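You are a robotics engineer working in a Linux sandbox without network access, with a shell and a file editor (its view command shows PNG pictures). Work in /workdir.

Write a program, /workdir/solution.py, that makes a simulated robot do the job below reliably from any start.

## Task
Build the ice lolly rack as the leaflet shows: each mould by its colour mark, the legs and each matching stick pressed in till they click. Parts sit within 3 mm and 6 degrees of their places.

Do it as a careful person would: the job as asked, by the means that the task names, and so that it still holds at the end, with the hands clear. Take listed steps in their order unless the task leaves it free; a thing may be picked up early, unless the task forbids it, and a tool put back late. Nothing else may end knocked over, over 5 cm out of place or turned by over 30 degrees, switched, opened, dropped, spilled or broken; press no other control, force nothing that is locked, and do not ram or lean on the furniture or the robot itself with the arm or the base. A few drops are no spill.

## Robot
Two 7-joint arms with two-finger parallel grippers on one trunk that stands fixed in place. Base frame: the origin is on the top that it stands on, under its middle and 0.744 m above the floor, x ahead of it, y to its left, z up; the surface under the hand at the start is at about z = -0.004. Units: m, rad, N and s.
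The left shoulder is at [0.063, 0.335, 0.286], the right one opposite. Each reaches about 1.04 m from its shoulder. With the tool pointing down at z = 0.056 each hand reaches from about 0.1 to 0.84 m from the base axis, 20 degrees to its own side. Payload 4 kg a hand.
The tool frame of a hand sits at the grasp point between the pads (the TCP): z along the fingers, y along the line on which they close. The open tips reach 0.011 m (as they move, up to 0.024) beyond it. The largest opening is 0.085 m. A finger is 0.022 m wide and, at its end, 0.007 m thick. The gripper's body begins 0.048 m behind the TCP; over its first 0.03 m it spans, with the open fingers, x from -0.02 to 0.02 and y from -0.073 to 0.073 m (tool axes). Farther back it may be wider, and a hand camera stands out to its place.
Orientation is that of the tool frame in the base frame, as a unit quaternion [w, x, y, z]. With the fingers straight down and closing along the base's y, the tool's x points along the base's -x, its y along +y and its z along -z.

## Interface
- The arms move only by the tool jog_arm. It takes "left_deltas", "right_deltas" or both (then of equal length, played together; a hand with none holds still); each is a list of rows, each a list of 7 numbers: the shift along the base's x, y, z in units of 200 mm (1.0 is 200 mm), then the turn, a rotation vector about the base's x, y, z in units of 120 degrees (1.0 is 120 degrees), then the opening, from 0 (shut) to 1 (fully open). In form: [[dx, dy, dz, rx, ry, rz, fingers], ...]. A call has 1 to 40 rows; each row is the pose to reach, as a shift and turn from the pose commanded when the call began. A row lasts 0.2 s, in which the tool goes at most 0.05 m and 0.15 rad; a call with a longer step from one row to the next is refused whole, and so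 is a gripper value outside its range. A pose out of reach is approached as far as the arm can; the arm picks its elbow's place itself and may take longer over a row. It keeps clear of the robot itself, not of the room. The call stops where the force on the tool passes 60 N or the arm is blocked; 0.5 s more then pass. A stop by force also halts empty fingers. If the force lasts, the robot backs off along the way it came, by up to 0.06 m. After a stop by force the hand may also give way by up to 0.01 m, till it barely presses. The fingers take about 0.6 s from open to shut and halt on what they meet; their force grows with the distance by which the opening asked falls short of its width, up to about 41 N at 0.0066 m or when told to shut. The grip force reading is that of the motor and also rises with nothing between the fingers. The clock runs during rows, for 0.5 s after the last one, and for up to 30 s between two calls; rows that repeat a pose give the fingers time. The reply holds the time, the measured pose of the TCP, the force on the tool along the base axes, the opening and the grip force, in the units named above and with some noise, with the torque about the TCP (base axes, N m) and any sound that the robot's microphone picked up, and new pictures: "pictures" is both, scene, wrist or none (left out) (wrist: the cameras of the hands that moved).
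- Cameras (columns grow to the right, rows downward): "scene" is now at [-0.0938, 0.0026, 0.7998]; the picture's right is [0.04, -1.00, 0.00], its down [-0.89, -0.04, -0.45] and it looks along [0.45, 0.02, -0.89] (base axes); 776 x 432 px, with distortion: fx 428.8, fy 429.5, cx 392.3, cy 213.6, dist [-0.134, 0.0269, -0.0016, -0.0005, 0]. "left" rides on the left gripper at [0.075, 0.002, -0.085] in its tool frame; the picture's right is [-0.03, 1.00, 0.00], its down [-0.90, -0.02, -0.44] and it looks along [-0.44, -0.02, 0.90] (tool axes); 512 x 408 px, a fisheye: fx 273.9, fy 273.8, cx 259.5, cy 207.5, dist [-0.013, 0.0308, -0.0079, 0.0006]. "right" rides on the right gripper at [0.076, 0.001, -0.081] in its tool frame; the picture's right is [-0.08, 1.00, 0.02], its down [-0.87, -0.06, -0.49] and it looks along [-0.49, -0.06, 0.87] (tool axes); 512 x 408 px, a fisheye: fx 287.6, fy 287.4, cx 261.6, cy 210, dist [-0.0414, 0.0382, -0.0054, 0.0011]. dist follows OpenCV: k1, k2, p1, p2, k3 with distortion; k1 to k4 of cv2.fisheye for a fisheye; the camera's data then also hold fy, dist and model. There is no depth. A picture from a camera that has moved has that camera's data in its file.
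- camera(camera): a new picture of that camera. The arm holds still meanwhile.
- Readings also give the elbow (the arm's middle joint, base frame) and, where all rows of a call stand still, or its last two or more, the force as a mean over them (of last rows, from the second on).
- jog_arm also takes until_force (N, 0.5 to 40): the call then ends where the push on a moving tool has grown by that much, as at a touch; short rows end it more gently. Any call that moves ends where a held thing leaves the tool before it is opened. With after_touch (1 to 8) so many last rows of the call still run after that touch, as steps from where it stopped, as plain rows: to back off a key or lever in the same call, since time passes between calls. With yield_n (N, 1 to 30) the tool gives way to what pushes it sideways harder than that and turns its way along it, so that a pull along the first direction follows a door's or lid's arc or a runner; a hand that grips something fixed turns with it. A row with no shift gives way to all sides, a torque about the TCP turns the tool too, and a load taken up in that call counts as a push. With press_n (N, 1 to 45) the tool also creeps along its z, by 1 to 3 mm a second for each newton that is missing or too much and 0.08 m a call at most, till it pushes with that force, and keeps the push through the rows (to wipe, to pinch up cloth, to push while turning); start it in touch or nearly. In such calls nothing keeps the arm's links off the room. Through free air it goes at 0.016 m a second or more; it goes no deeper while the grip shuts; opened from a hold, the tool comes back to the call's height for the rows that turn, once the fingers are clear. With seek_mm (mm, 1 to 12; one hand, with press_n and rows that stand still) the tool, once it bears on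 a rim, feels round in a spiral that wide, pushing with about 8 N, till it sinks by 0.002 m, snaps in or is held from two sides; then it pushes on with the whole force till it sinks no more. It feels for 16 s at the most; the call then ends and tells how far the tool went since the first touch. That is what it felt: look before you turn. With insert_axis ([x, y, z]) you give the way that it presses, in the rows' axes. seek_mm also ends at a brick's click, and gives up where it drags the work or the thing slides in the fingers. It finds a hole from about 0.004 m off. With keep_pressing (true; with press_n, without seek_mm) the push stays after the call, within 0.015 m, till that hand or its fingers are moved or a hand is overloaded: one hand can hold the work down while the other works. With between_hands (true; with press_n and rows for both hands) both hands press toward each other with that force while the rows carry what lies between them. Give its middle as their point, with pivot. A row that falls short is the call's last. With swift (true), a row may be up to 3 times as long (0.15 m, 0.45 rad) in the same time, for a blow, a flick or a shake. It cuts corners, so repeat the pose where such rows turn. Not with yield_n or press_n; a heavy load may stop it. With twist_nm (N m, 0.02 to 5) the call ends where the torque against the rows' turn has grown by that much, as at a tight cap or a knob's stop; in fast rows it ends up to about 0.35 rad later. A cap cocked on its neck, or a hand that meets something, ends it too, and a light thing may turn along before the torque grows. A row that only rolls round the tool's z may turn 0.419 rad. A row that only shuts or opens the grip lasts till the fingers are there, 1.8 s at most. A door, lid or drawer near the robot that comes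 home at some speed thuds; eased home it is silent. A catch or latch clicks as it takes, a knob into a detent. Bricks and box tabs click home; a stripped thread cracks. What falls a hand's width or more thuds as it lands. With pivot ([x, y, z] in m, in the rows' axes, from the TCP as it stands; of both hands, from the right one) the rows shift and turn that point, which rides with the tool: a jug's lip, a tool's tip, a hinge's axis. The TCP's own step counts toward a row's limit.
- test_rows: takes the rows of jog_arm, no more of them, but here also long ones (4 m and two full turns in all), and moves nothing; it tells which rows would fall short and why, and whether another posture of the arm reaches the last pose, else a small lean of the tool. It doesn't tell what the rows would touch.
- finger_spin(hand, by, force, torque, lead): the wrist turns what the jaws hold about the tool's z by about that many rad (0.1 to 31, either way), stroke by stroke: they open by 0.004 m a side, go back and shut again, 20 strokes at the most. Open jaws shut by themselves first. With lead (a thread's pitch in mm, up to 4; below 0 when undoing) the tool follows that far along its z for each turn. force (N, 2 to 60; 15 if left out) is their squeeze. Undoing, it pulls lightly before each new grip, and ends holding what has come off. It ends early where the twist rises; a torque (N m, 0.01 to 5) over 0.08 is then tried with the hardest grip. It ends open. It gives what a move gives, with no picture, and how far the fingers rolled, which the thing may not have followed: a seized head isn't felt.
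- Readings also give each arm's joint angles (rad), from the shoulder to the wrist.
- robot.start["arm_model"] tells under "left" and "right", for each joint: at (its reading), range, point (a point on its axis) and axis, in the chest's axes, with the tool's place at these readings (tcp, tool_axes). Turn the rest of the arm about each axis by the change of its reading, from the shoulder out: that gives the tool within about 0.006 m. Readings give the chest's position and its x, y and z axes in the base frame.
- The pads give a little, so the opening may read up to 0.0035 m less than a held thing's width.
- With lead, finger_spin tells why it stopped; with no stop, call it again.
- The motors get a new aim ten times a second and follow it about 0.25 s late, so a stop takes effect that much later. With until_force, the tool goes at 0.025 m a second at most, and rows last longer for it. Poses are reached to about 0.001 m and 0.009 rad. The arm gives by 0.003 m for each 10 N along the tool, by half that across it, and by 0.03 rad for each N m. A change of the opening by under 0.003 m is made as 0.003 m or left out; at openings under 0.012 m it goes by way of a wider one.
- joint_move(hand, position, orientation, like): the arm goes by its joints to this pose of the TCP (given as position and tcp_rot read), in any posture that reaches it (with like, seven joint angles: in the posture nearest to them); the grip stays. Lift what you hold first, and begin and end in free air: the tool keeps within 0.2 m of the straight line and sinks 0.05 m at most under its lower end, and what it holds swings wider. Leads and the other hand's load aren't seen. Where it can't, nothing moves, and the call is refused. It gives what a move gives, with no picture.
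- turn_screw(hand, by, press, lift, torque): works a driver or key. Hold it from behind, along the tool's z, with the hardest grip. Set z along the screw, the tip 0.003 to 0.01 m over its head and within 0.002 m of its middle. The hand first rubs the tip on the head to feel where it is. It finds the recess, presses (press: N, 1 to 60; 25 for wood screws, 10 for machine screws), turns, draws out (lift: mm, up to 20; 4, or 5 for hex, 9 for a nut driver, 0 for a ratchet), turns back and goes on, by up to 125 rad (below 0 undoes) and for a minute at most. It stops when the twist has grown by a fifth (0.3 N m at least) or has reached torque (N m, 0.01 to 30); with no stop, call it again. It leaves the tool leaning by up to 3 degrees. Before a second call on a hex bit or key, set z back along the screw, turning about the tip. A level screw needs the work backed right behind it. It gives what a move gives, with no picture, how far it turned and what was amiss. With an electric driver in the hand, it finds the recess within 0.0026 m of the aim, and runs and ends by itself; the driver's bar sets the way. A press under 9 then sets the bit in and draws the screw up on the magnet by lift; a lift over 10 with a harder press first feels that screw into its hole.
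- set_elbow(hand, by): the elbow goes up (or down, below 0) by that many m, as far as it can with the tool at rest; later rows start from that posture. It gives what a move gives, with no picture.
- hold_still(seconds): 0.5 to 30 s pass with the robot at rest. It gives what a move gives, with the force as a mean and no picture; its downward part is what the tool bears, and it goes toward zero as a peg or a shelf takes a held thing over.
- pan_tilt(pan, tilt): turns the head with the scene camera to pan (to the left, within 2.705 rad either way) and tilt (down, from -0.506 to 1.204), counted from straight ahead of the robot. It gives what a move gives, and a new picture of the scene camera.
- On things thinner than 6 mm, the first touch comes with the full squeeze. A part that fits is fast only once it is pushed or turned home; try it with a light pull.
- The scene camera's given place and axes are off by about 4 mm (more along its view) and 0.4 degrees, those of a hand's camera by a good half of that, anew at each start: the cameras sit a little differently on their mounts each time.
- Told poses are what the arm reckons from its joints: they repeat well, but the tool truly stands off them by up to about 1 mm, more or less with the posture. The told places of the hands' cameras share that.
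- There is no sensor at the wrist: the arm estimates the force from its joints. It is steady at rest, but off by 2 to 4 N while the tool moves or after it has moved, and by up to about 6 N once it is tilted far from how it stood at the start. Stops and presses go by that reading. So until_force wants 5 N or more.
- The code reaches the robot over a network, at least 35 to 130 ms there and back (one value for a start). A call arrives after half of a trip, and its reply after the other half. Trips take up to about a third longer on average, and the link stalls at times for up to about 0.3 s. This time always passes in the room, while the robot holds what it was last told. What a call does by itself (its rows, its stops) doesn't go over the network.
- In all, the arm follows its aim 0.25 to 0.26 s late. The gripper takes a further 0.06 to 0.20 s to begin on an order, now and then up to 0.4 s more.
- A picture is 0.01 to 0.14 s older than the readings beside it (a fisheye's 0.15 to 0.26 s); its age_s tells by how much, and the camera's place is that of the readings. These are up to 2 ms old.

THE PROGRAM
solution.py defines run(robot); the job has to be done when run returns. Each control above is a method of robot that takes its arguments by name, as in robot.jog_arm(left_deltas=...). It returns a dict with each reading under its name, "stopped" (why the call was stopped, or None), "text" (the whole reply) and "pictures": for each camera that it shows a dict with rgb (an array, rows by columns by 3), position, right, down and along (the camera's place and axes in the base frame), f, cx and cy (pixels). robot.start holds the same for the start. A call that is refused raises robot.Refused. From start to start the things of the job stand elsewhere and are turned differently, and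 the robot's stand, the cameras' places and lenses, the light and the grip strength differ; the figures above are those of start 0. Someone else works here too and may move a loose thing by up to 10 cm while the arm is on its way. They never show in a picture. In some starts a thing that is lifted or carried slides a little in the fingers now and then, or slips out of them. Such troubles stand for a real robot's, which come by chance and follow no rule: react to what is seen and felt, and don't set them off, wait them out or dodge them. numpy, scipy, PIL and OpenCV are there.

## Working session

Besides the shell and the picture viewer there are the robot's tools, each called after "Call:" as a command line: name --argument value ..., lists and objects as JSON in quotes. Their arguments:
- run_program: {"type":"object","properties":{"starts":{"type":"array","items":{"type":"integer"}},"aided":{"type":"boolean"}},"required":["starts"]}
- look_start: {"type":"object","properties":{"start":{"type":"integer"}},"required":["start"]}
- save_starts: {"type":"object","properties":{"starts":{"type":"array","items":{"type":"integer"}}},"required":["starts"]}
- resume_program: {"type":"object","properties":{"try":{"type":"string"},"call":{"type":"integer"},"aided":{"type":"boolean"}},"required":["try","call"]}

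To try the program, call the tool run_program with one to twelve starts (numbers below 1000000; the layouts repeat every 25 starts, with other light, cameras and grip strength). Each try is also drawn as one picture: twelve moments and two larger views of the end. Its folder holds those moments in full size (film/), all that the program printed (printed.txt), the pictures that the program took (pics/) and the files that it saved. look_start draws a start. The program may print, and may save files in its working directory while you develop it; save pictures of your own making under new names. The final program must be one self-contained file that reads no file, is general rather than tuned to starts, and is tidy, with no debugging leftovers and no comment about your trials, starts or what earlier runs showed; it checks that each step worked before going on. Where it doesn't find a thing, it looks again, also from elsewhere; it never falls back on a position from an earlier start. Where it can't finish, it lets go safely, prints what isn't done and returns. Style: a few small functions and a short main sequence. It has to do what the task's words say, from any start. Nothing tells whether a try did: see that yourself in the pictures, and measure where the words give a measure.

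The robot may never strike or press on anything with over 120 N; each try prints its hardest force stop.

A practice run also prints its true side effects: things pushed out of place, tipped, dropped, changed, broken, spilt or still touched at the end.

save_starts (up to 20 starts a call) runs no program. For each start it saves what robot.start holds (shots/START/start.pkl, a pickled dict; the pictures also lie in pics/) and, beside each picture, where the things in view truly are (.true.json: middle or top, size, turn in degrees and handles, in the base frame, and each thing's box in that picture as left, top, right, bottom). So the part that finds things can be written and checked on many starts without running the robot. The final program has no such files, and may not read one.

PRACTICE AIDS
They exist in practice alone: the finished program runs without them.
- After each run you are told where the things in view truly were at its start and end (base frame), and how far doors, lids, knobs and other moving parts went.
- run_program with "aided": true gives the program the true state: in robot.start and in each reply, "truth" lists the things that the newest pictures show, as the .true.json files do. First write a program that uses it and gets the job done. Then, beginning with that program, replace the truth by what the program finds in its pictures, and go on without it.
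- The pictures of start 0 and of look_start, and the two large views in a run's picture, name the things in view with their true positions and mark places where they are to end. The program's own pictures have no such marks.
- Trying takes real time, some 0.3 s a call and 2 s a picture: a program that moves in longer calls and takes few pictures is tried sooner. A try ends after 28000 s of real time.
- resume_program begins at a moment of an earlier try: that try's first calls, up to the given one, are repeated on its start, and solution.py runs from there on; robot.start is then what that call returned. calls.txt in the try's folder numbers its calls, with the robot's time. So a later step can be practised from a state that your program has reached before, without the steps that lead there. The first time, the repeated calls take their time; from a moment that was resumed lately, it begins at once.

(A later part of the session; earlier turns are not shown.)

View /workdir/v/m.png

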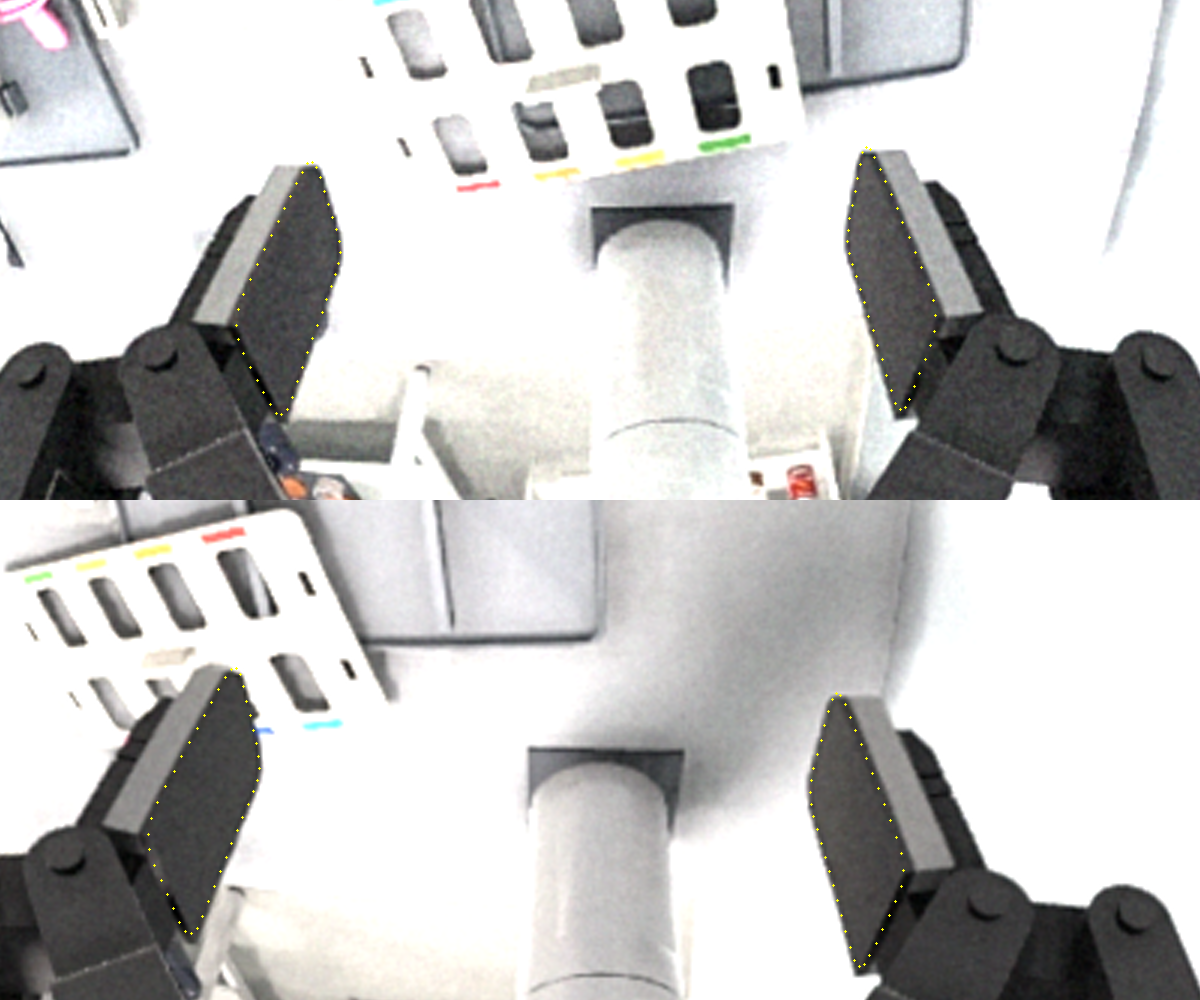

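```bash
cd /workdir && ls && cat p1_core.py
```

```text
__pycache__
_all.py
body.py
colstat.py
dev.py
fix_ba.pkl
geo.py
montage.py
mot.py
p1_core.py
pics
runs
shapes0.py
shots
show.py
solution.py
start0
t1.py
t2.py
truth.py
v
"""Builds the ice lolly rack in the leaflet's order: legs, plate, moulds, sticks.

Things are found in the hand cameras' pictures by matching their shapes. The left
hand sets the legs and fetches the sticks, the right one sets the plate and the
moulds and takes over the sticks that were lying down.
"""
from itertools import product

import cv2
import numpy as np
from numpy.linalg import inv, norm
from scipy.spatial import ConvexHull
from scipy.spatial.transform import Rotation

MM = 0.001
HUES = {"teal": 178, "blue": 223, "purple": 273, "pink": 342,
        "red": 2, "orange": 23, "yellow": 46, "green": 112}
COLOURS = list(HUES)
HOLES = {colour: (52 * (k % 4) - 78, 36 if k < 4 else -36) for k, colour in enumerate(COLOURS)}


class Failed(Exception):
    """A step did not work."""


# ---------------------------------------------------------------- geometry

def pose(at=(0, 0, 0), turn=(0, 0, 0)):
    frame = np.eye(4)
    frame[:3, :3] = Rotation.from_rotvec(turn).as_matrix()
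    frame[:3, 3] = at
    return frame


def level(at, yaw):
    return pose(at, (0, 0, yaw))


def raised(frame, by):
    return pose((0, 0, by)) @ frame


def apply(frame, points):
    return np.asarray(points, float) @ frame[:3, :3].T + frame[:3, 3]


def unit(vectors):
    return vectors / (norm(vectors, axis=-1, keepdims=True) + 1e-12)


def wrap(angle, period=2 * np.pi):
    return (angle + period / 2) % period - period / 2


def bearing(vector):
    return np.arctan2(vector[1], vector[0])


def yaw_of(frame):
    return bearing(frame[:2, 0])


def tilt_of(frame):
    return np.arccos(np.clip(frame[2, 2], -1, 1))


def turn_of(frame):
    return Rotation.from_matrix(frame[:3, :3]).as_rotvec()


def ring(length, width, z, radius=0, at=(0, 0)):
    """Corners of a level, rounded rectangle, counter-clockwise."""
    corners = []
    for quarter, (sx, sy) in enumerate(((1, 1), (-1, 1), (-1, -1), (1, -1))):
        for angle in (quarter + np.linspace(0, 1, 4 if radius else 1)) * np.pi / 2:
            corners.append((at[0] + sx * (length / 2 - radius) + radius * np.cos(angle),
                            at[1] + sy * (width / 2 - radius) + radius * np.sin(angle), z))
    return np.array(corners)


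def prism(length, width, bottom, top, radius=0, at=(0, 0)):
    return np.vstack([ring(length, width, z, radius, at) for z in (bottom, top)])


def box(xs, ys, zs):
    return np.array(list(product(xs, ys, zs)), float)


def edge_samples(start, end, face, other_face, outward):
    """Rows of: point on the edge, its direction, the two face normals, the way out."""
    count = int(np.ceil(norm(end - start) / (3 * MM)))
    return [(start + (end - start) * (k + 0.5) / count, unit(end - start), face, other_face, outward)
            for k in range(count)]


class Solid:
    """A convex body."""

    def __init__(self, corners):
        self.hull = ConvexHull(corners)
        self.planes = np.unique(self.hull.equations.round(6), axis=0)

    def distance(self, points):
        return (points @ self.planes[:, :3].T + self.planes[:, 3]).max(-1)

    def hit(self, eye, rays):
        """How far each ray goes till it enters the body; inf if it misses."""
        slope = rays @ self.planes[:, :3].T + 1e-12
        reach = -(self.planes[:, :3] @ eye + self.planes[:, 3]) / slope
        enter = np.where(slope < 0, reach, 0).max(-1)
        return np.where(enter < np.where(slope > 0, reach, np.inf).min(-1), enter, np.inf)

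    def edges(self):
        hull, rows = self.hull, []
        for face, neighbours in enumerate(hull.neighbors):
            for corner, other in enumerate(neighbours):
                a, b = hull.equations[[face, other], :3]
                if face < other and a @ b < 0.9999:
                    rows += edge_samples(*hull.points[np.delete(hull.simplices[face], corner)], a, b, unit(a + b))
        return rows


class Shape:
    """Convex bodies and the rims of bright level faces (holes run clockwise), given in mm."""

    def __init__(self, bodies=(), rims=(), scale=1.0):
        self.solids = [Solid(corners * scale * MM) for corners in bodies]
        self.rims = [rim * scale * MM for rim in rims]
        self.samples = self.owner = None

    def distance(self, points):
        return np.min([solid.distance(points) for solid in self.solids], axis=0)

    def hit(self, eye, rays):
        return np.min([solid.hit(eye, rays) for solid in self.solids], axis=0)

    def sample(self):
        up = np.array([0, 0, 1.0])
        groups = [[row for rim in self.rims for a, b in zip(rim, np.roll(rim, -1, 0))
                   for row in edge_samples(a, b, up, -up, unit(np.cross(b - a, up)))]]
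        groups += [solid.edges() for solid in self.solids]
        self.samples = np.array(sum(groups, []))
        self.owner = np.repeat(np.arange(len(groups)) - 1, [len(group) for group in groups])

    def outline(self, eye):
        """Points, directions and ways out of the outline seen from the eye."""
        if self.samples is None:
            self.sample()
        sight = self.samples[:, 0] - eye
        grazing = (self.samples[:, 2] * sight).sum(1) * (self.samples[:, 3] * sight).sum(1) < 0
        samples, owner, sight = self.samples[grazing], self.owner[grazing], sight[grazing]
        limit = np.where(owner < 0, norm(sight, axis=1) - MM, 1e3)
        free = np.ones(len(samples), bool)
        for k, solid in enumerate(self.solids):
            free &= (owner == k) | (solid.hit(eye, unit(sight)) > limit)
        return samples[free, 0], samples[free, 1], samples[free, 4]


# ---------------------------------------------------------------- shapes

def tip_reach(opening):
    """How far the finger tips reach beyond the TCP, in mm, at an opening in mm."""
    return np.sqrt(57.15 ** 2 - (opening / 2 - 5) ** 2) - 32.5


def pad_boxes(opening):
    half, tip = opening / 2, tip_reach(opening)
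    return [box((-11, 11), (side * half, side * (half + 7)), (tip - 37, tip)) for side in (1, -1)]


def gripper_boxes(opening):
    half, tip = opening / 2, tip_reach(opening)
    finger = [((-9, 9), (half + 7, half + 14), (tip - 40, tip - 5)),
              ((-20, 20), (half + 1, half + 32), (tip - 60, tip - 38)),
              ((-20, 20), (10, 62 + half / 6), (-95, tip - 55))]
    return (pad_boxes(opening) + [box(*limits) * (1, side, 1) for limits in finger for side in (1, -1)]
            + [box((-36, 36), (-44, 44), (-140, -63))])


# ---------------------------------------------------------------- pictures

def sample(image, pixels):
    flat = pixels.reshape(len(pixels), -1, 2).astype(np.float32)
    return cv2.remap(image, flat, None, cv2.INTER_LINEAR).reshape(pixels.shape[:-1])


class View:
    """A fisheye picture, its camera's pose and how far each ray is free of known things."""

    COARSE = 4

    def __init__(self, picture, frame):
        self.frame = frame
        self.focal = np.array([picture["f"], picture["fy"]])
        self.centre = np.array([picture["cx"], picture["cy"]])
        self.lens = np.append(np.asarray(picture["dist"])[3::-1], 1)
        rgb = picture["rgb"].astype(np.float32)
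        lit = rgb[::4, ::4].reshape(-1, 3)
        lit = lit[lit.mean(1) >= np.median(lit.mean(1))] + 1e-3
        self.rgb = (rgb / np.median(lit / lit.mean(1, keepdims=True), axis=0) / np.median(lit)).astype(np.float32)
        self.channels = {}
        rows, columns = np.mgrid[:rgb.shape[0]:self.COARSE, :rgb.shape[1]:self.COARSE]
        self.rays = self.directions(np.dstack([columns, rows]) + (self.COARSE - 1) / 2)
        self.free = np.where(self.rays[..., 2] > 0.55, 10, 0).astype(np.float32)
        self.free[[0, -1]] = self.free[:, [0, -1]] = 0

    def directions(self, pixels):
        flat = (pixels - self.centre) / self.focal
        angle = radius = norm(flat, axis=-1, keepdims=True)
        for _ in range(6):
            angle = radius / np.polyval(self.lens, angle ** 2)
        return np.concatenate([unit(flat) * np.sin(angle), np.cos(angle)], -1)

    def project(self, points):
        local = (points - self.frame[:3, 3]) @ self.frame[:3, :3]
        radius = np.hypot(local[..., :1], local[..., 1:2]) + 1e-12
        angle = np.arctan2(radius, local[..., 2:])
        return self.centre + self.focal * local[..., :2] * (angle * np.polyval(self.lens, angle ** 2) / radius)

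    def hide_behind(self, shape, frame):
        local = inv(frame) @ self.frame
        depth = np.minimum(shape.hit(local[:3, 3], self.rays @ local[:3, :3].T), 10).astype(np.float32)
        self.free = np.minimum(self.free, cv2.erode(depth, np.ones((2, 2))))

    def sees(self, points, pixels):
        column, row = np.moveaxis(np.clip(pixels // self.COARSE, 0, np.array(self.free.shape[::-1]) - 1), -1, 0)
        return norm(points - self.frame[:3, 3], axis=-1) < self.free[row.astype(int), column.astype(int)]

    def channel(self, name):
        if name not in self.channels:
            self.channels[name] = make_channel(self, name).astype(np.float32)
        return self.channels[name]


def make_channel(view, name):
    """A picture of how much each pixel looks like what the name says."""
    if name == "white":
        return view.rgb.min(2)
    if name == "dark":
        return -view.rgb.max(2)
    smooth = cv2.GaussianBlur(view.rgb, (0, 0), 0.7)
    hue, saturation, value = cv2.split(cv2.cvtColor(smooth, cv2.COLOR_RGB2HSV))
    purity = saturation * value / (value + 0.1)
    if name == "coloured":
        return purity
    off = np.abs(wrap(hue - HUES[name], 360))
    rival = np.min([np.abs(wrap(hue - HUES[other], 360)) for other in HUES if other != name], axis=0)
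    return purity * np.clip((rival - off) / 8 + 0.75, 0, 1) * np.clip((35 - off) / 10, 0, 1)


# ---------------------------------------------------------------- fitting outlines

def match_edges(shape, frame, view, channel, reach):
    """For each outline point in sight: its place, its pull on the picture, the gap to the nearest edge."""
    points, along, out = shape.outline(apply(inv(frame), view.frame[:3, 3]))
    points = apply(frame, points)
    pixels = view.project(points)
    seen = view.sees(points, pixels)
    if not seen.any():
        return np.zeros((0, 3)), np.zeros((0, 3)), np.zeros(0)
    points, pixels = points[seen], pixels[seen]
    slopes = (view.project(points[:, None] + 1e-5 * np.eye(3)) - pixels[:, None]) / 1e-5
    along, out = (np.einsum("ni,nij->nj", way[seen] @ frame[:3, :3].T, slopes) for way in (along, out))
    normal = unit(along[:, ::-1] * (1, -1))
    normal *= np.where((normal * out).sum(1) < 0, -1, 1)[:, None]
    steps = np.arange(-reach - 3, reach + 3.1, 0.5)
    profile = sample(view.channel(channel), pixels[:, None] + steps[:, None] * normal[:, None])
    fall = cv2.GaussianBlur(profile[:, :-2] - profile[:, 2:], (5, 1), 1.0)
    inside, outside = profile[:, :-12], profile[:, 12:]
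    valid = inside - outside > (np.maximum(0.12, outside) if channel in HUES else 0.06)
    score = fall[:, 5:-5] * valid * np.exp(-(steps[6:-6] / reach) ** 2)
    best, each = score.argmax(1) + 5, np.arange(len(points))
    before, peak, after = (fall[each, best + k] for k in (-1, 0, 1))
    gap = steps[best + 1] + np.clip(0.25 * (after - before) / np.maximum(2 * peak - before - after, 1e-6), -1, 1)
    return points, np.einsum("nij,nj->ni", slopes, normal), np.where(score.max(1) > 0.01, gap, 1e3)


def fit(shape, frame, views, channel, slack, reaches=(8, 6, 4, 3, 2, 2)):
    """Moves a shape onto its edges in the views; gives its pose and the share of its outline found.

    slack: how far it may shift (x, y, z), turn (about x, y, z) and grow.
    """
    slack, moved, support = np.append(slack, 0.3), np.zeros(8), 0.0
    for reach in reaches:
        points, pull, gap = map(np.concatenate, zip(*(match_edges(shape, frame, v, channel, reach) for v in views)))
        if len(gap) < 10:
            return frame, 0.0
        arm = points - frame[:3, 3]
        jacobian = np.column_stack([pull, np.cross(arm, pull), (arm * pull).sum(1), np.ones(len(gap))]) * slack
        step = np.zeros(8)
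        for width in (1.5 * reach, reach, 0.75 * reach):
            weight = np.clip(1 - ((gap - jacobian @ step) / width) ** 2, 0, 1) ** 2 / reach
            weighted = jacobian.T * weight
            step = np.linalg.solve(weighted @ jacobian + np.eye(8), weighted @ gap - moved)
        moved += step
        support = np.mean(np.abs(gap - jacobian @ step) < 1.2)
        change = step * slack
        at = frame[:3, 3] + change[:3]
        frame = pose(turn=change[3:6]) @ frame @ np.diag([1 + change[6]] * 3 + [1])
        frame[:3, 3] = at
    return frame, support
```

```bash
cd /workdir && cat dev.py shapes0.py t1.py t2.py mot.py && cat solution.py && nproc && free -g
```

```text
import glob,pickle,sys,time,os
src=''.join(open(f).read()+'\n\n' for f in sorted(glob.glob('/workdir/p[0-9]_*.py')))
open('/workdir/_all.py','w').write(src)
from _all import *
np.set_printoptions(suppress=True,precision=4,linewidth=200)
def load(f): return pickle.load(open(sorted(glob.glob(f))[0],'rb'))
def told(P):
    T=np.eye(4); T[:3,:3]=Rotation.from_matrix(np.column_stack([P['right'],P['down'],P['along']])).as_matrix(); T[:3,3]=P['position']; return T
def tool(P):
    T=np.eye(4); T[:3,3],T[:3,:3]=P['tool']; return T
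def draw(view,items,scale=2,gain=130):
    i=cv2.resize(np.clip(view.rgb*gain,0,255).astype(np.uint8)[...,::-1],None,fx=scale,fy=scale,interpolation=cv2.INTER_CUBIC).copy()
    for shape,frame in items:
        p=apply(frame,shape.outline(apply(inv(frame),view.frame[:3,3]))[0]); uv=view.project(p); ok=view.sees(p,uv)
        for (u,v),k in zip((uv+0.5)*scale-0.5,ok):
            if abs(u)<5000 and abs(v)<5000: cv2.circle(i,(int(round(u)),int(round(v))),1 if scale>1.5 else 0,(0,255,255) if k else (255,0,255),-1)
    return i
def sheet(ims,cols,out='v/m.png'):
    h=max(i.shape[0] for i in ims); w=max(i.shape[1] for i in ims); M=np.zeros(((len(ims)+cols-1)//cols*h,cols*w,3),np.uint8)
    for k,i in enumerate(ims): M[k//cols*h:k//cols*h+i.shape[0],k%cols*w:k%cols*w+i.shape[1]]=i if i.ndim==3 else i[...,None]
    cv2.imwrite(out,M)
def label(i,t): i=np.ascontiguousarray(i); cv2.putText(i,str(t),(3,14),0,0.5,(0,0,255),2); return i
GOOD=[s for s in range(100,125) if s not in (114,117,122)]
from dev import *
def plate_rims():
    holes=[ring(27,49,0,9,at) for at in HOLES.values()]
    marks=[ring(32,8,0,0,(x,np.sign(y)*68)) for x,y in HOLES.values()]
    slots=[ring(7,17,0,0,at) for at in product((-114,114),(-30,30))]
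    return [r[::-1] for r in holes+marks+slots]
def mkview(P,fix=np.eye(4)):
    v=View(P,told(P)@fix); v.told=told(P); v.tool=tool(P); v.hide_behind(Shape(gripper_boxes(P.get('opening',0.085)*1000)),v.tool); return v
def ba(shape,T,views,ch,n=5):
    fix=np.eye(4); acc=np.zeros(14)
    sl=np.array([.01]*3+[.1]*3+[.05,0.5]+[.003]*3+[.005]*3)
    for reach in (6,4,3,2,2,2):
        J=[];G=[]
        for v in views:
            v.frame=v.told@fix
            p,pull,gap=match_edges(shape,T,v,ch,reach); arm=p-T[:3,3]; Rc=v.frame[:3,:3]
            J.append(np.column_stack([pull,np.cross(arm,pull),(arm*pull).sum(1),np.ones(len(gap)),-pull@Rc,-np.cross(p-v.frame[:3,3],pull)@Rc])*sl); G.append(gap)
        J=np.vstack(J);G=np.concatenate(G); st=np.zeros(14)
        for w in (1.5*reach,reach,.75*reach):
            W=np.clip(1-((G-J@st)/w)**2,0,1)**2; st=np.linalg.solve(J.T*W@J+np.eye(14),J.T*W@G-acc)
        acc+=st; c=st*sl; at=T[:3,3]+c[:3]; T=pose(turn=c[3:6])@T@np.diag([1+c[6]]*3+[1]); T[:3,3]=at; fix=fix@pose(c[8:11],c[11:])
    r=G-J@st
    return T,fix,np.mean(abs(r)<1.2),np.std(r[abs(r)<1.2]),c[7]
from shapes0 import *
PL=Shape(rims=plate_rims()); out={}
for s in GOOD:
    Ps=[load(f) for f in sorted(glob.glob(f'runs/00[678]_start{s}/p0*_right.pkl'))][1:6]
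    t=[t for t in Ps[2]['truth'] if 'plate' in t['name']][0]; sc=t['size'][0]/0.252
    vs=[mkview(P) for P in Ps]
    T=level(np.array(t['centre'])-[0,0,0.009],np.radians(t['yaw']))@np.diag([sc]*3+[1])
    T,sup=fit(PL,T,vs,'white',[.01]*3+[.1]*3+[.02],(12,10,8,6,4,3))
    T,fix,sup2,sd,bias=ba(PL,T,vs,'white'); out[s]=fix
    print(s,f'{sup:.2f} {sup2:.2f} sd {sd:.2f} b {bias:.2f} scale {norm(T[:3,0])/sc:.4f}',(fix[:3,3]*1000).round(1),np.degrees(turn_of(fix)).round(2),((apply(T,[0,0,0.009])-t['centre'])*1000).round(1))
pickle.dump(out,open('fix_ba.pkl','wb'))
from shapes0 import *
FX=pickle.load(open('fix_ba.pkl','rb'))
dz=dict(zip(GOOD,[-1.3,-4.4,-4.6,-6.3,-1,-7.1,-1.4,-4,-.9,-5,-.5,-2.4,-1.9,-3.7,-1.3,-3,-5.8,-1.9,-6.5,-1,-3.9,.9]))
ACROSS=pose(turn=(np.pi/2,0,0))
A=[];ims=[]
for s in GOOD:
    Ps=[load(f) for f in sorted(glob.glob(f'runs/00[678]_start{s}/p0*_right.pkl'))][0:6]
    Ms=[inv(tool(P))@told(P) for P in Ps]; M=np.mean(Ms,0)@FX[s]
    vs=[View(P,M) for P in Ps]
    sh=Shape(rims=[ring(22,37,z,4,(0,11-18.5)) for z in (-42.6,42.6)])
    T,sup=fit(sh,ACROSS,vs,'dark',[.004]*3+[0]*3+[0],(14,10,8,6,4,3,2,2))
    print(s,f'{sup:.2f}',(T[:3,3]*1000).round(2),dz[s],round(T[2,3]*1000+dz[s],1)); A.append([*T[:3,3]*1000,T[2,3]*1000+dz[s]])
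    if s in (100,109): ims.append(draw(vs[1],[(sh,T)],3,300)[600:1100,200:1400])
print(np.mean(A,0),np.std(A,0)); sheet(ims,1)
import numpy as np, cv2, pickle, time, os
from scipy.spatial.transform import Rotation as Rot
DOWN=np.array([[-1.,0,0],[0,1,0],[0,0,-1]])
def rz(a): return Rot.from_rotvec([0,0,a]).as_matrix()
def ry(a): return Rot.from_rotvec([0,a,0]).as_matrix()
def rx(a): return Rot.from_rotvec([a,0,0]).as_matrix()
def wrap(a): return (a+np.pi)%(2*np.pi)-np.pi
SH={'left':np.array([0.06,0.33]),'right':np.array([0.06,-0.33])}
def split(h,p,R):
    ax=np.cross([0,0,-1.],R[:,2]); n=np.linalg.norm(ax)
    lean=ax/max(n,1e-9)*np.arctan2(n,-R[2,2])
    F=Rot.from_rotvec(-lean).as_matrix()@R
    az=np.arctan2(*(p[:2]-SH[h])[::-1])
    return lean, az+wrap(np.arctan2(F[1,0],F[0,0])-az)
def join(lean,cam): return Rot.from_rotvec(lean).as_matrix()@rz(cam+np.pi)@DOWN
def down(cam): return join([0,0,0],np.radians(cam))
class Bot:
    def __init__(s,robot):
        s.r=robot; s.last=robot.start; s.open={'left':1.,'right':1.}; s.n=0
        for h in s.open: s.open[h]=min(1,s.last[h+'_opening']/0.085)
    def pose(s,h):
        q=s.last[h+'_tcp_rot']
        return np.array(s.last[h+'_position']),Rot.from_quat([q[1],q[2],q[3],q[0]]).as_matrix()
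    def rows(s,h,p=None,R=None,o=None,step=0.045):
        p0,R0=s.pose(h)
        p=p0 if p is None else np.array(p,float); R=R0 if R is None else R
        if o is not None: s.open[h]=min(1,o/0.085)
        l0,y0=split(h,p0,R0); l1,y1=split(h,p,R)
        g=np.arctan2(*(p0[:2]-SH[h])[::-1])+s.last[h+'_joint angles'][6]*(1 if h=='right' else -1); y0=g+wrap(y0-g)
        n=int(max(1,np.ceil(np.linalg.norm(p-p0)/step),np.ceil((np.linalg.norm(l1-l0)+abs(y1-y0))/0.14)))
        out=[]
        for k in range(1,n+1):
            t=k/n
            rv=Rot.from_matrix(join(l0+(l1-l0)*t,y0+(y1-y0)*t)@R0.T).as_rotvec()
            out.append(list((p-p0)*t/0.2)+list(rv/np.radians(120))+[s.open[h]])
        return out
    def send(s,rows,hold=0,**kw):
        n=max(len(r) for r in rows.values())+hold
        if n>40: print('too long',n); n=40
        s.last=s.r.jog_arm(**{h+'_deltas':(r+[r[-1]]*n)[:n] for h,r in rows.items()},**kw)
        if s.last['stopped']: print('STOP',s.last['stopped'])
        for h,P in s.last['pictures'].items(): s.save(h,P)
        return s.last
    def go(s,h,p=None,R=None,o=None,step=0.045,**kw):
        return s.send({h:s.rows(h,p,R,o,step)},**kw)
    def both(s,l,r,**kw):
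        return s.send({'left':s.rows('left',*l),'right':s.rows('right',*r)},**kw)
    def save(s,h,P):
        P=dict(P); P['tool']=s.pose(h) if h!='scene' else None; P['truth']=s.last.get('truth'); P['hand']=h
        if h!='scene': P['opening']=s.last[h+'_opening']; P['q']=s.last[h+'_joint angles']
        pickle.dump(P,open(f'p{s.n:03d}_{h}.pkl','wb')); s.n+=1
        return P
    def pic(s,h):
        return s.save(h,s.r.camera(camera=h)['pictures'][h])
def log(*a):
    with open('log.txt','a') as f: print(*a,file=f)
import sys; sys.path.insert(0,'/workdir')
from mot import *
def run(robot):
    b=Bot(robot)
    def G(h,*a,**k):
        b.go(h,*a,hold=k.pop('hold',2),**k); L=b.last
        log(b.n,h,L[h+'_position'],L[h+'_opening'],L[h+'_grip_force'],L[h+'_joint angles'],L[h+'_elbow'],L[h+'_ft_force'])
    b.both(([0.365,0.2,0.25],down(24)),([0.4,-0.3,0.3],down(0)))
    G('left',[0.365,0.201,0.17],down(24),0.05); b.pic('left')
    G('left',[0.365,0.201,0.112],down(24),0.05); b.pic('left')
    G('left',o=0); b.pic('left')
    G('left',[0.365,0.201,0.25]); b.pic('left')
    G('left',[0.38,0.0,0.34],down(0))
    G('right',[0.38,-0.15,0.26],join([1.57,0,0],1.57)); b.pic('right')
    G('right',[0.38,-0.045,0.25])
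    for a in (0,45,90):
        G('left',None,down(a)); b.pic('right')
    G('left',[0.38,0.12,0.2],down(0)); b.pic('right')
    G('left',None,down(-90)); b.pic('right')
    G('left',[0.365,0.201,0.25],down(8)); G('left',[0.365,0.201,0.115],until_force=8); G('left',o=0.04); G('left',[0.365,0.201,0.2])
    G('left',[0.244,0.188,0.17],down(6)); b.pic('left')
    G('left',[0.244,0.188,0.09]); b.pic('left')
    G('left',o=0); b.pic('left')
    G('left',[0.244,0.188,0.3]); b.pic('left')
    G('left',[0.38,0.02,0.34],down(0))
    for a in (0,30,80):
        G('left',None,down(a)); b.pic('right')
    G('left',[0.244,0.188,0.3],down(6)); G('left',[0.244,0.188,0.091]); G('left',o=0.085); G('left',[0.3,0.2,0.3])
    G('right',[0.423,-0.328,0.25],down(7),0.05); G('right',[0.423,-0.328,0.17]); b.pic('right')
    G('right',[0.423,-0.328,0.108]); b.pic('right'); G('right',o=0.0); b.pic('right')
    G('right',[0.423,-0.328,0.3]); b.pic('right')
    G('right',[0.38,0,0.35],down(0))
    G('left',[0.38,0.15,0.26],join([-1.57,0,0],-1.57)); G('left',[0.38,0.045,0.25])
    for a in (0,-45,-90):
        G('right',None,down(a)); b.pic('left')
2
               total        used        free      shared  buff/cache   available
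Mem:               3           0           3           0           0           3
Swap:              0           0           0
```

View /workdir/start0/pics/000_scene.png

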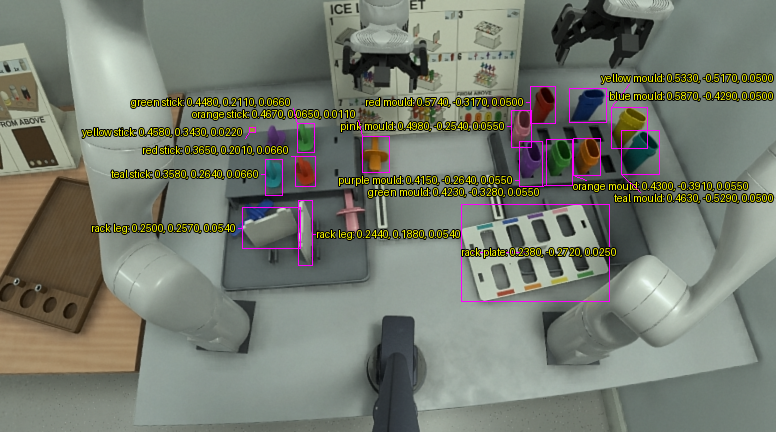

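```bash
cd /workdir && cat truth.py show.py geo.py montage.py; ls shots/0 shots/0/pics; cat shots/0/pics/000_scene.true.json | head -c 5000; ls runs
```

```text
import json,sys,glob,pickle
def truth(s):
    T={}
    for c in ('scene','left','right'):
        for t in json.load(open(f'shots/{s}/pics/000_{c}.true.json'))['things']:
            T[(t['name'],tuple(t.get('centre',t.get('top',[0]))))]=t
    return list(T.values())
if __name__=='__main__':
    names=set()
    for s in list(range(26))+[50]:
        T=truth(s)
        d=pickle.load(open(f'shots/{s}/start.pkl','rb'))
        print('start',s,len(T),'L',d['left_position'],'R',d['right_position'],'cam',d['pictures']['scene']['position'], d.get('head pan, tilt'))
        o=[]
        for t in T:
            names.add(t['name'])
            if t['name'] in('rack plate',) or t.get('tilt',0)>2:
                o.append(f"{t['name'][:8]} {t['centre']} y{t['yaw']:.0f} t{t['tilt']}")
        print('   ',' | '.join(o))
        print('   sizes',{(t['name'].split()[-1],tuple(t['size'])) for t in T})
    print(names)
import sys, cv2, numpy as np, pickle
# show.py out cols scale rot files...
out, cols, scale, rot = sys.argv[1], int(sys.argv[2]), float(sys.argv[3]), int(sys.argv[4])
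fs=sys.argv[5:]
def load(f):
    crop=None
    if ':' in f: f,c=f.split(':'); crop=[int(x) for x in c.split(',')]
    i=pickle.load(open(f,'rb'))['rgb'][...,::-1].copy() if f.endswith('pkl') else cv2.imread(f)
    if crop: i=i[crop[1]:crop[3],crop[0]:crop[2]]
    if rot: i=i[::-1,::-1].copy()
    return cv2.resize(i,None,fx=scale,fy=scale,interpolation=cv2.INTER_CUBIC if scale>1 else cv2.INTER_AREA)
ims=[load(f) for f in fs]
h=max(i.shape[0] for i in ims); w=max(i.shape[1] for i in ims)
rows=(len(ims)+cols-1)//cols
M=np.zeros((rows*h,cols*w,3),np.uint8)
for k,i in enumerate(ims):
    M[k//cols*h:k//cols*h+i.shape[0],k%cols*w:k%cols*w+i.shape[1]]=i
    cv2.putText(M,fs[k].split('/')[-1],(k%cols*w+2,k//cols*h+h-4),0,0.4,(0,255,255),1)
cv2.imwrite(out,M)
import numpy as np, cv2, pickle, glob
def axes(P): return np.array([P['right'],P['down'],P['along']])
def project(P,X):
    c=(np.asarray(X,float)-P['position'])@axes(P).T
    k=P['dist']
    if P['model']=='fisheye':
        r=np.hypot(c[...,0],c[...,1])+1e-12; t=np.arctan2(r,c[...,2]); t2=t*t
        g=t*(1+t2*(k[0]+t2*(k[1]+t2*(k[2]+t2*k[3]))))/r
        x,y=c[...,0]*g,c[...,1]*g
    else:
        x,y=c[...,0]/c[...,2],c[...,1]/c[...,2]; r2=x*x+y*y
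        g=1+r2*(k[0]+r2*(k[1]+r2*k[4]))
        x,y=x*g+2*k[2]*x*y+k[3]*(r2+2*x*x), y*g+k[2]*(r2+2*y*y)+2*k[3]*x*y
    return np.stack([P['cx']+P['f']*x,P['cy']+P['fy']*y],-1)
def ray(P,uv):
    uv=np.asarray(uv,float); x=(uv[...,0]-P['cx'])/P['f']; y=(uv[...,1]-P['cy'])/P['fy']; k=P['dist']
    r=np.hypot(x,y)+1e-12; t=r.copy()
    for _ in range(8):
        t2=t*t; t=r/(1+t2*(k[0]+t2*(k[1]+t2*(k[2]+t2*k[3]))))
    return np.stack([x/r*np.sin(t),y/r*np.sin(t),np.cos(t)],-1)@axes(P)
def ortho(P,z,x0,x1,y0,y1,res):
    xs=np.arange(x1,x0,-res); ys=np.arange(y1,y0,-res)
    X=np.stack(np.broadcast_arrays(xs[:,None],ys[None,:],z),-1)
    uv=project(P,X).astype(np.float32)
    return cv2.remap(P['rgb'],uv[...,0],uv[...,1],cv2.INTER_CUBIC)
def load(f): return pickle.load(open(glob.glob(f)[0],'rb'))
import sys, cv2, numpy as np
out, cols, scale = sys.argv[1], int(sys.argv[2]), float(sys.argv[3])
ims=[cv2.imread(f) for f in sys.argv[4:]]
ims=[cv2.resize(i,None,fx=scale,fy=scale,interpolation=cv2.INTER_CUBIC if scale>1 else cv2.INTER_AREA) for i in ims]
h=max(i.shape[0] for i in ims); w=max(i.shape[1] for i in ims)
rows=(len(ims)+cols-1)//cols
M=np.zeros((rows*h,cols*w,3),np.uint8)
for k,i in enumerate(ims):
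    M[k//cols*h:k//cols*h+i.shape[0],k%cols*w:k%cols*w+i.shape[1]]=i
    cv2.putText(M,sys.argv[4+k][-28:],(k%cols*w+2,k//cols*h+12),0,0.4,(0,255,255),1)
cv2.imwrite(out,M)
shots/0:
pics
start.pkl

shots/0/pics:
000_left.json
000_left.png
000_left.true.json
000_right.json
000_right.png
000_right.true.json
000_scene.json
000_scene.png
000_scene.true.json
{"time_s": 0.0, "things": [{"name": "rack plate", "centre": [0.238, -0.272, 0.025], "size": [0.27, 0.159, 0.028], "yaw": -77.0, "tilt": 3, "foot_top_z": [0.003, 0.048], "box": [461, 204, 609, 301]}, {"name": "red mould", "centre": [0.574, -0.317, 0.05], "size": [0.034, 0.058, 0.107], "yaw": -77.0, "tilt": 0, "foot_top_z": [-0.004, 0.103], "box": [530, 86, 555, 123]}, {"name": "orange mould", "centre": [0.43, -0.391, 0.055], "size": [0.034, 0.058, 0.107], "yaw": -86.0, "tilt": 0, "foot_top_z": [0.001, 0.108], "box": [573, 138, 600, 175]}, {"name": "yellow mould", "centre": [0.533, -0.517, 0.05], "size": [0.034, 0.058, 0.107], "yaw": -34.0, "tilt": 0, "foot_top_z": [-0.004, 0.103], "box": [611, 107, 647, 148]}, {"name": "green mould", "centre": [0.423, -0.328, 0.055], "size": [0.034, 0.058, 0.107], "yaw": 97.0, "tilt": 0, "foot_top_z": [0.001, 0.108], "box": [546, 139, 572, 185]}, {"name": "teal mould", "centre": [0.463, -0.529, 0.05], "size": [0.034, 0.058, 0.107], "yaw": -60.0, "tilt": 0, "foot_top_z": [-0.004, 0.103], "box": [621, 130, 659, 174]}, {"name": "blue mould", "centre": [0.587, -0.429, 0.05], "size": [0.034, 0.058, 0.107], "yaw": -173.0, "tilt": 0, "foot_top_z": [-0.004, 0.103], "box": [569, 88, 606, 122]}, {"name": "purple mould", "centre": [0.415, -0.264, 0.055], "size": [0.034, 0.058, 0.107], "yaw": 97.0, "tilt": 0, "foot_top_z": [0.001, 0.108], "box": [519, 141, 542, 186]}, {"name": "pink mould", "centre":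 [0.498, -0.254, 0.055], "size": [0.034, 0.058, 0.107], "yaw": 85.0, "tilt": 0, "foot_top_z": [0.001, 0.108], "box": [511, 110, 531, 147]}, {"name": "rack leg", "centre": [0.25, 0.257, 0.054], "size": [0.006, 0.096, 0.106], "yaw": 26.0, "tilt": 0, "foot_top_z": [0.001, 0.107], "box": [242, 207, 300, 248]}, {"name": "rack leg", "centre": [0.244, 0.188, 0.054], "size": [0.006, 0.096, 0.106], "yaw": 96.0, "tilt": 0, "foot_top_z": [0.001, 0.107], "box": [298, 200, 312, 265]}, {"name": "red stick", "centre": [0.365, 0.201, 0.066], "size": [0.034, 0.06, 0.116], "yaw": -66.0, "tilt": 0, "foot_top_z": [0.008, 0.124], "box": [295, 156, 315, 186]}, {"name": "orange stick", "centre": [0.467, 0.065, 0.011], "size": [0.034, 0.06, 0.116], "yaw": -29.0, "tilt": 77, "foot_top_z": [-0.022, 0.044], "box": [362, 136, 389, 172]}, {"name": "yellow stick", "centre": [0.458, 0.343, 0.022], "size": [0.034, 0.06, 0.116], "yaw": -168.0, "tilt": 106, "foot_top_z": [-0.011, 0.054], "box": [249, 127, 255, 132]}, {"name": "green stick", "centre": [0.448, 0.211, 0.066], "size": [0.034, 0.06, 0.116], "yaw": -78.0, "tilt": 0, "foot_top_z": [0.008, 0.124], "box": [297, 123, 314, 152]}, {"name": "teal stick", "centre": [0.358, 0.264, 0.066], "size": [0.034, 0.06, 0.116], "yaw": 97.0, "tilt": 0, "foot_top_z": [0.008, 0.124], "box": [265, 159, 282, 195]}]}004_start6
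005_start0
006_start100
006_start109
006_start113
007_start101
007_start102
007_start103
007_start104
007_start105
007_start106
007_start107
007_start108
007_start110
007_start111
007_start112
008_start114
008_start115
008_start116
008_start117
008_start118
008_start119
008_start120
008_start121
008_start122
008_start123
008_start124
009_start0
```

```bash
cd /workdir && python show.py v/m.png 4 0.75 0 $(for s in 100 101 102 103 104 105 106 107; do ls runs/00[678]_start$s/p01[5678]_right.pkl | tail -2; done)
```

```text
(no output)
```

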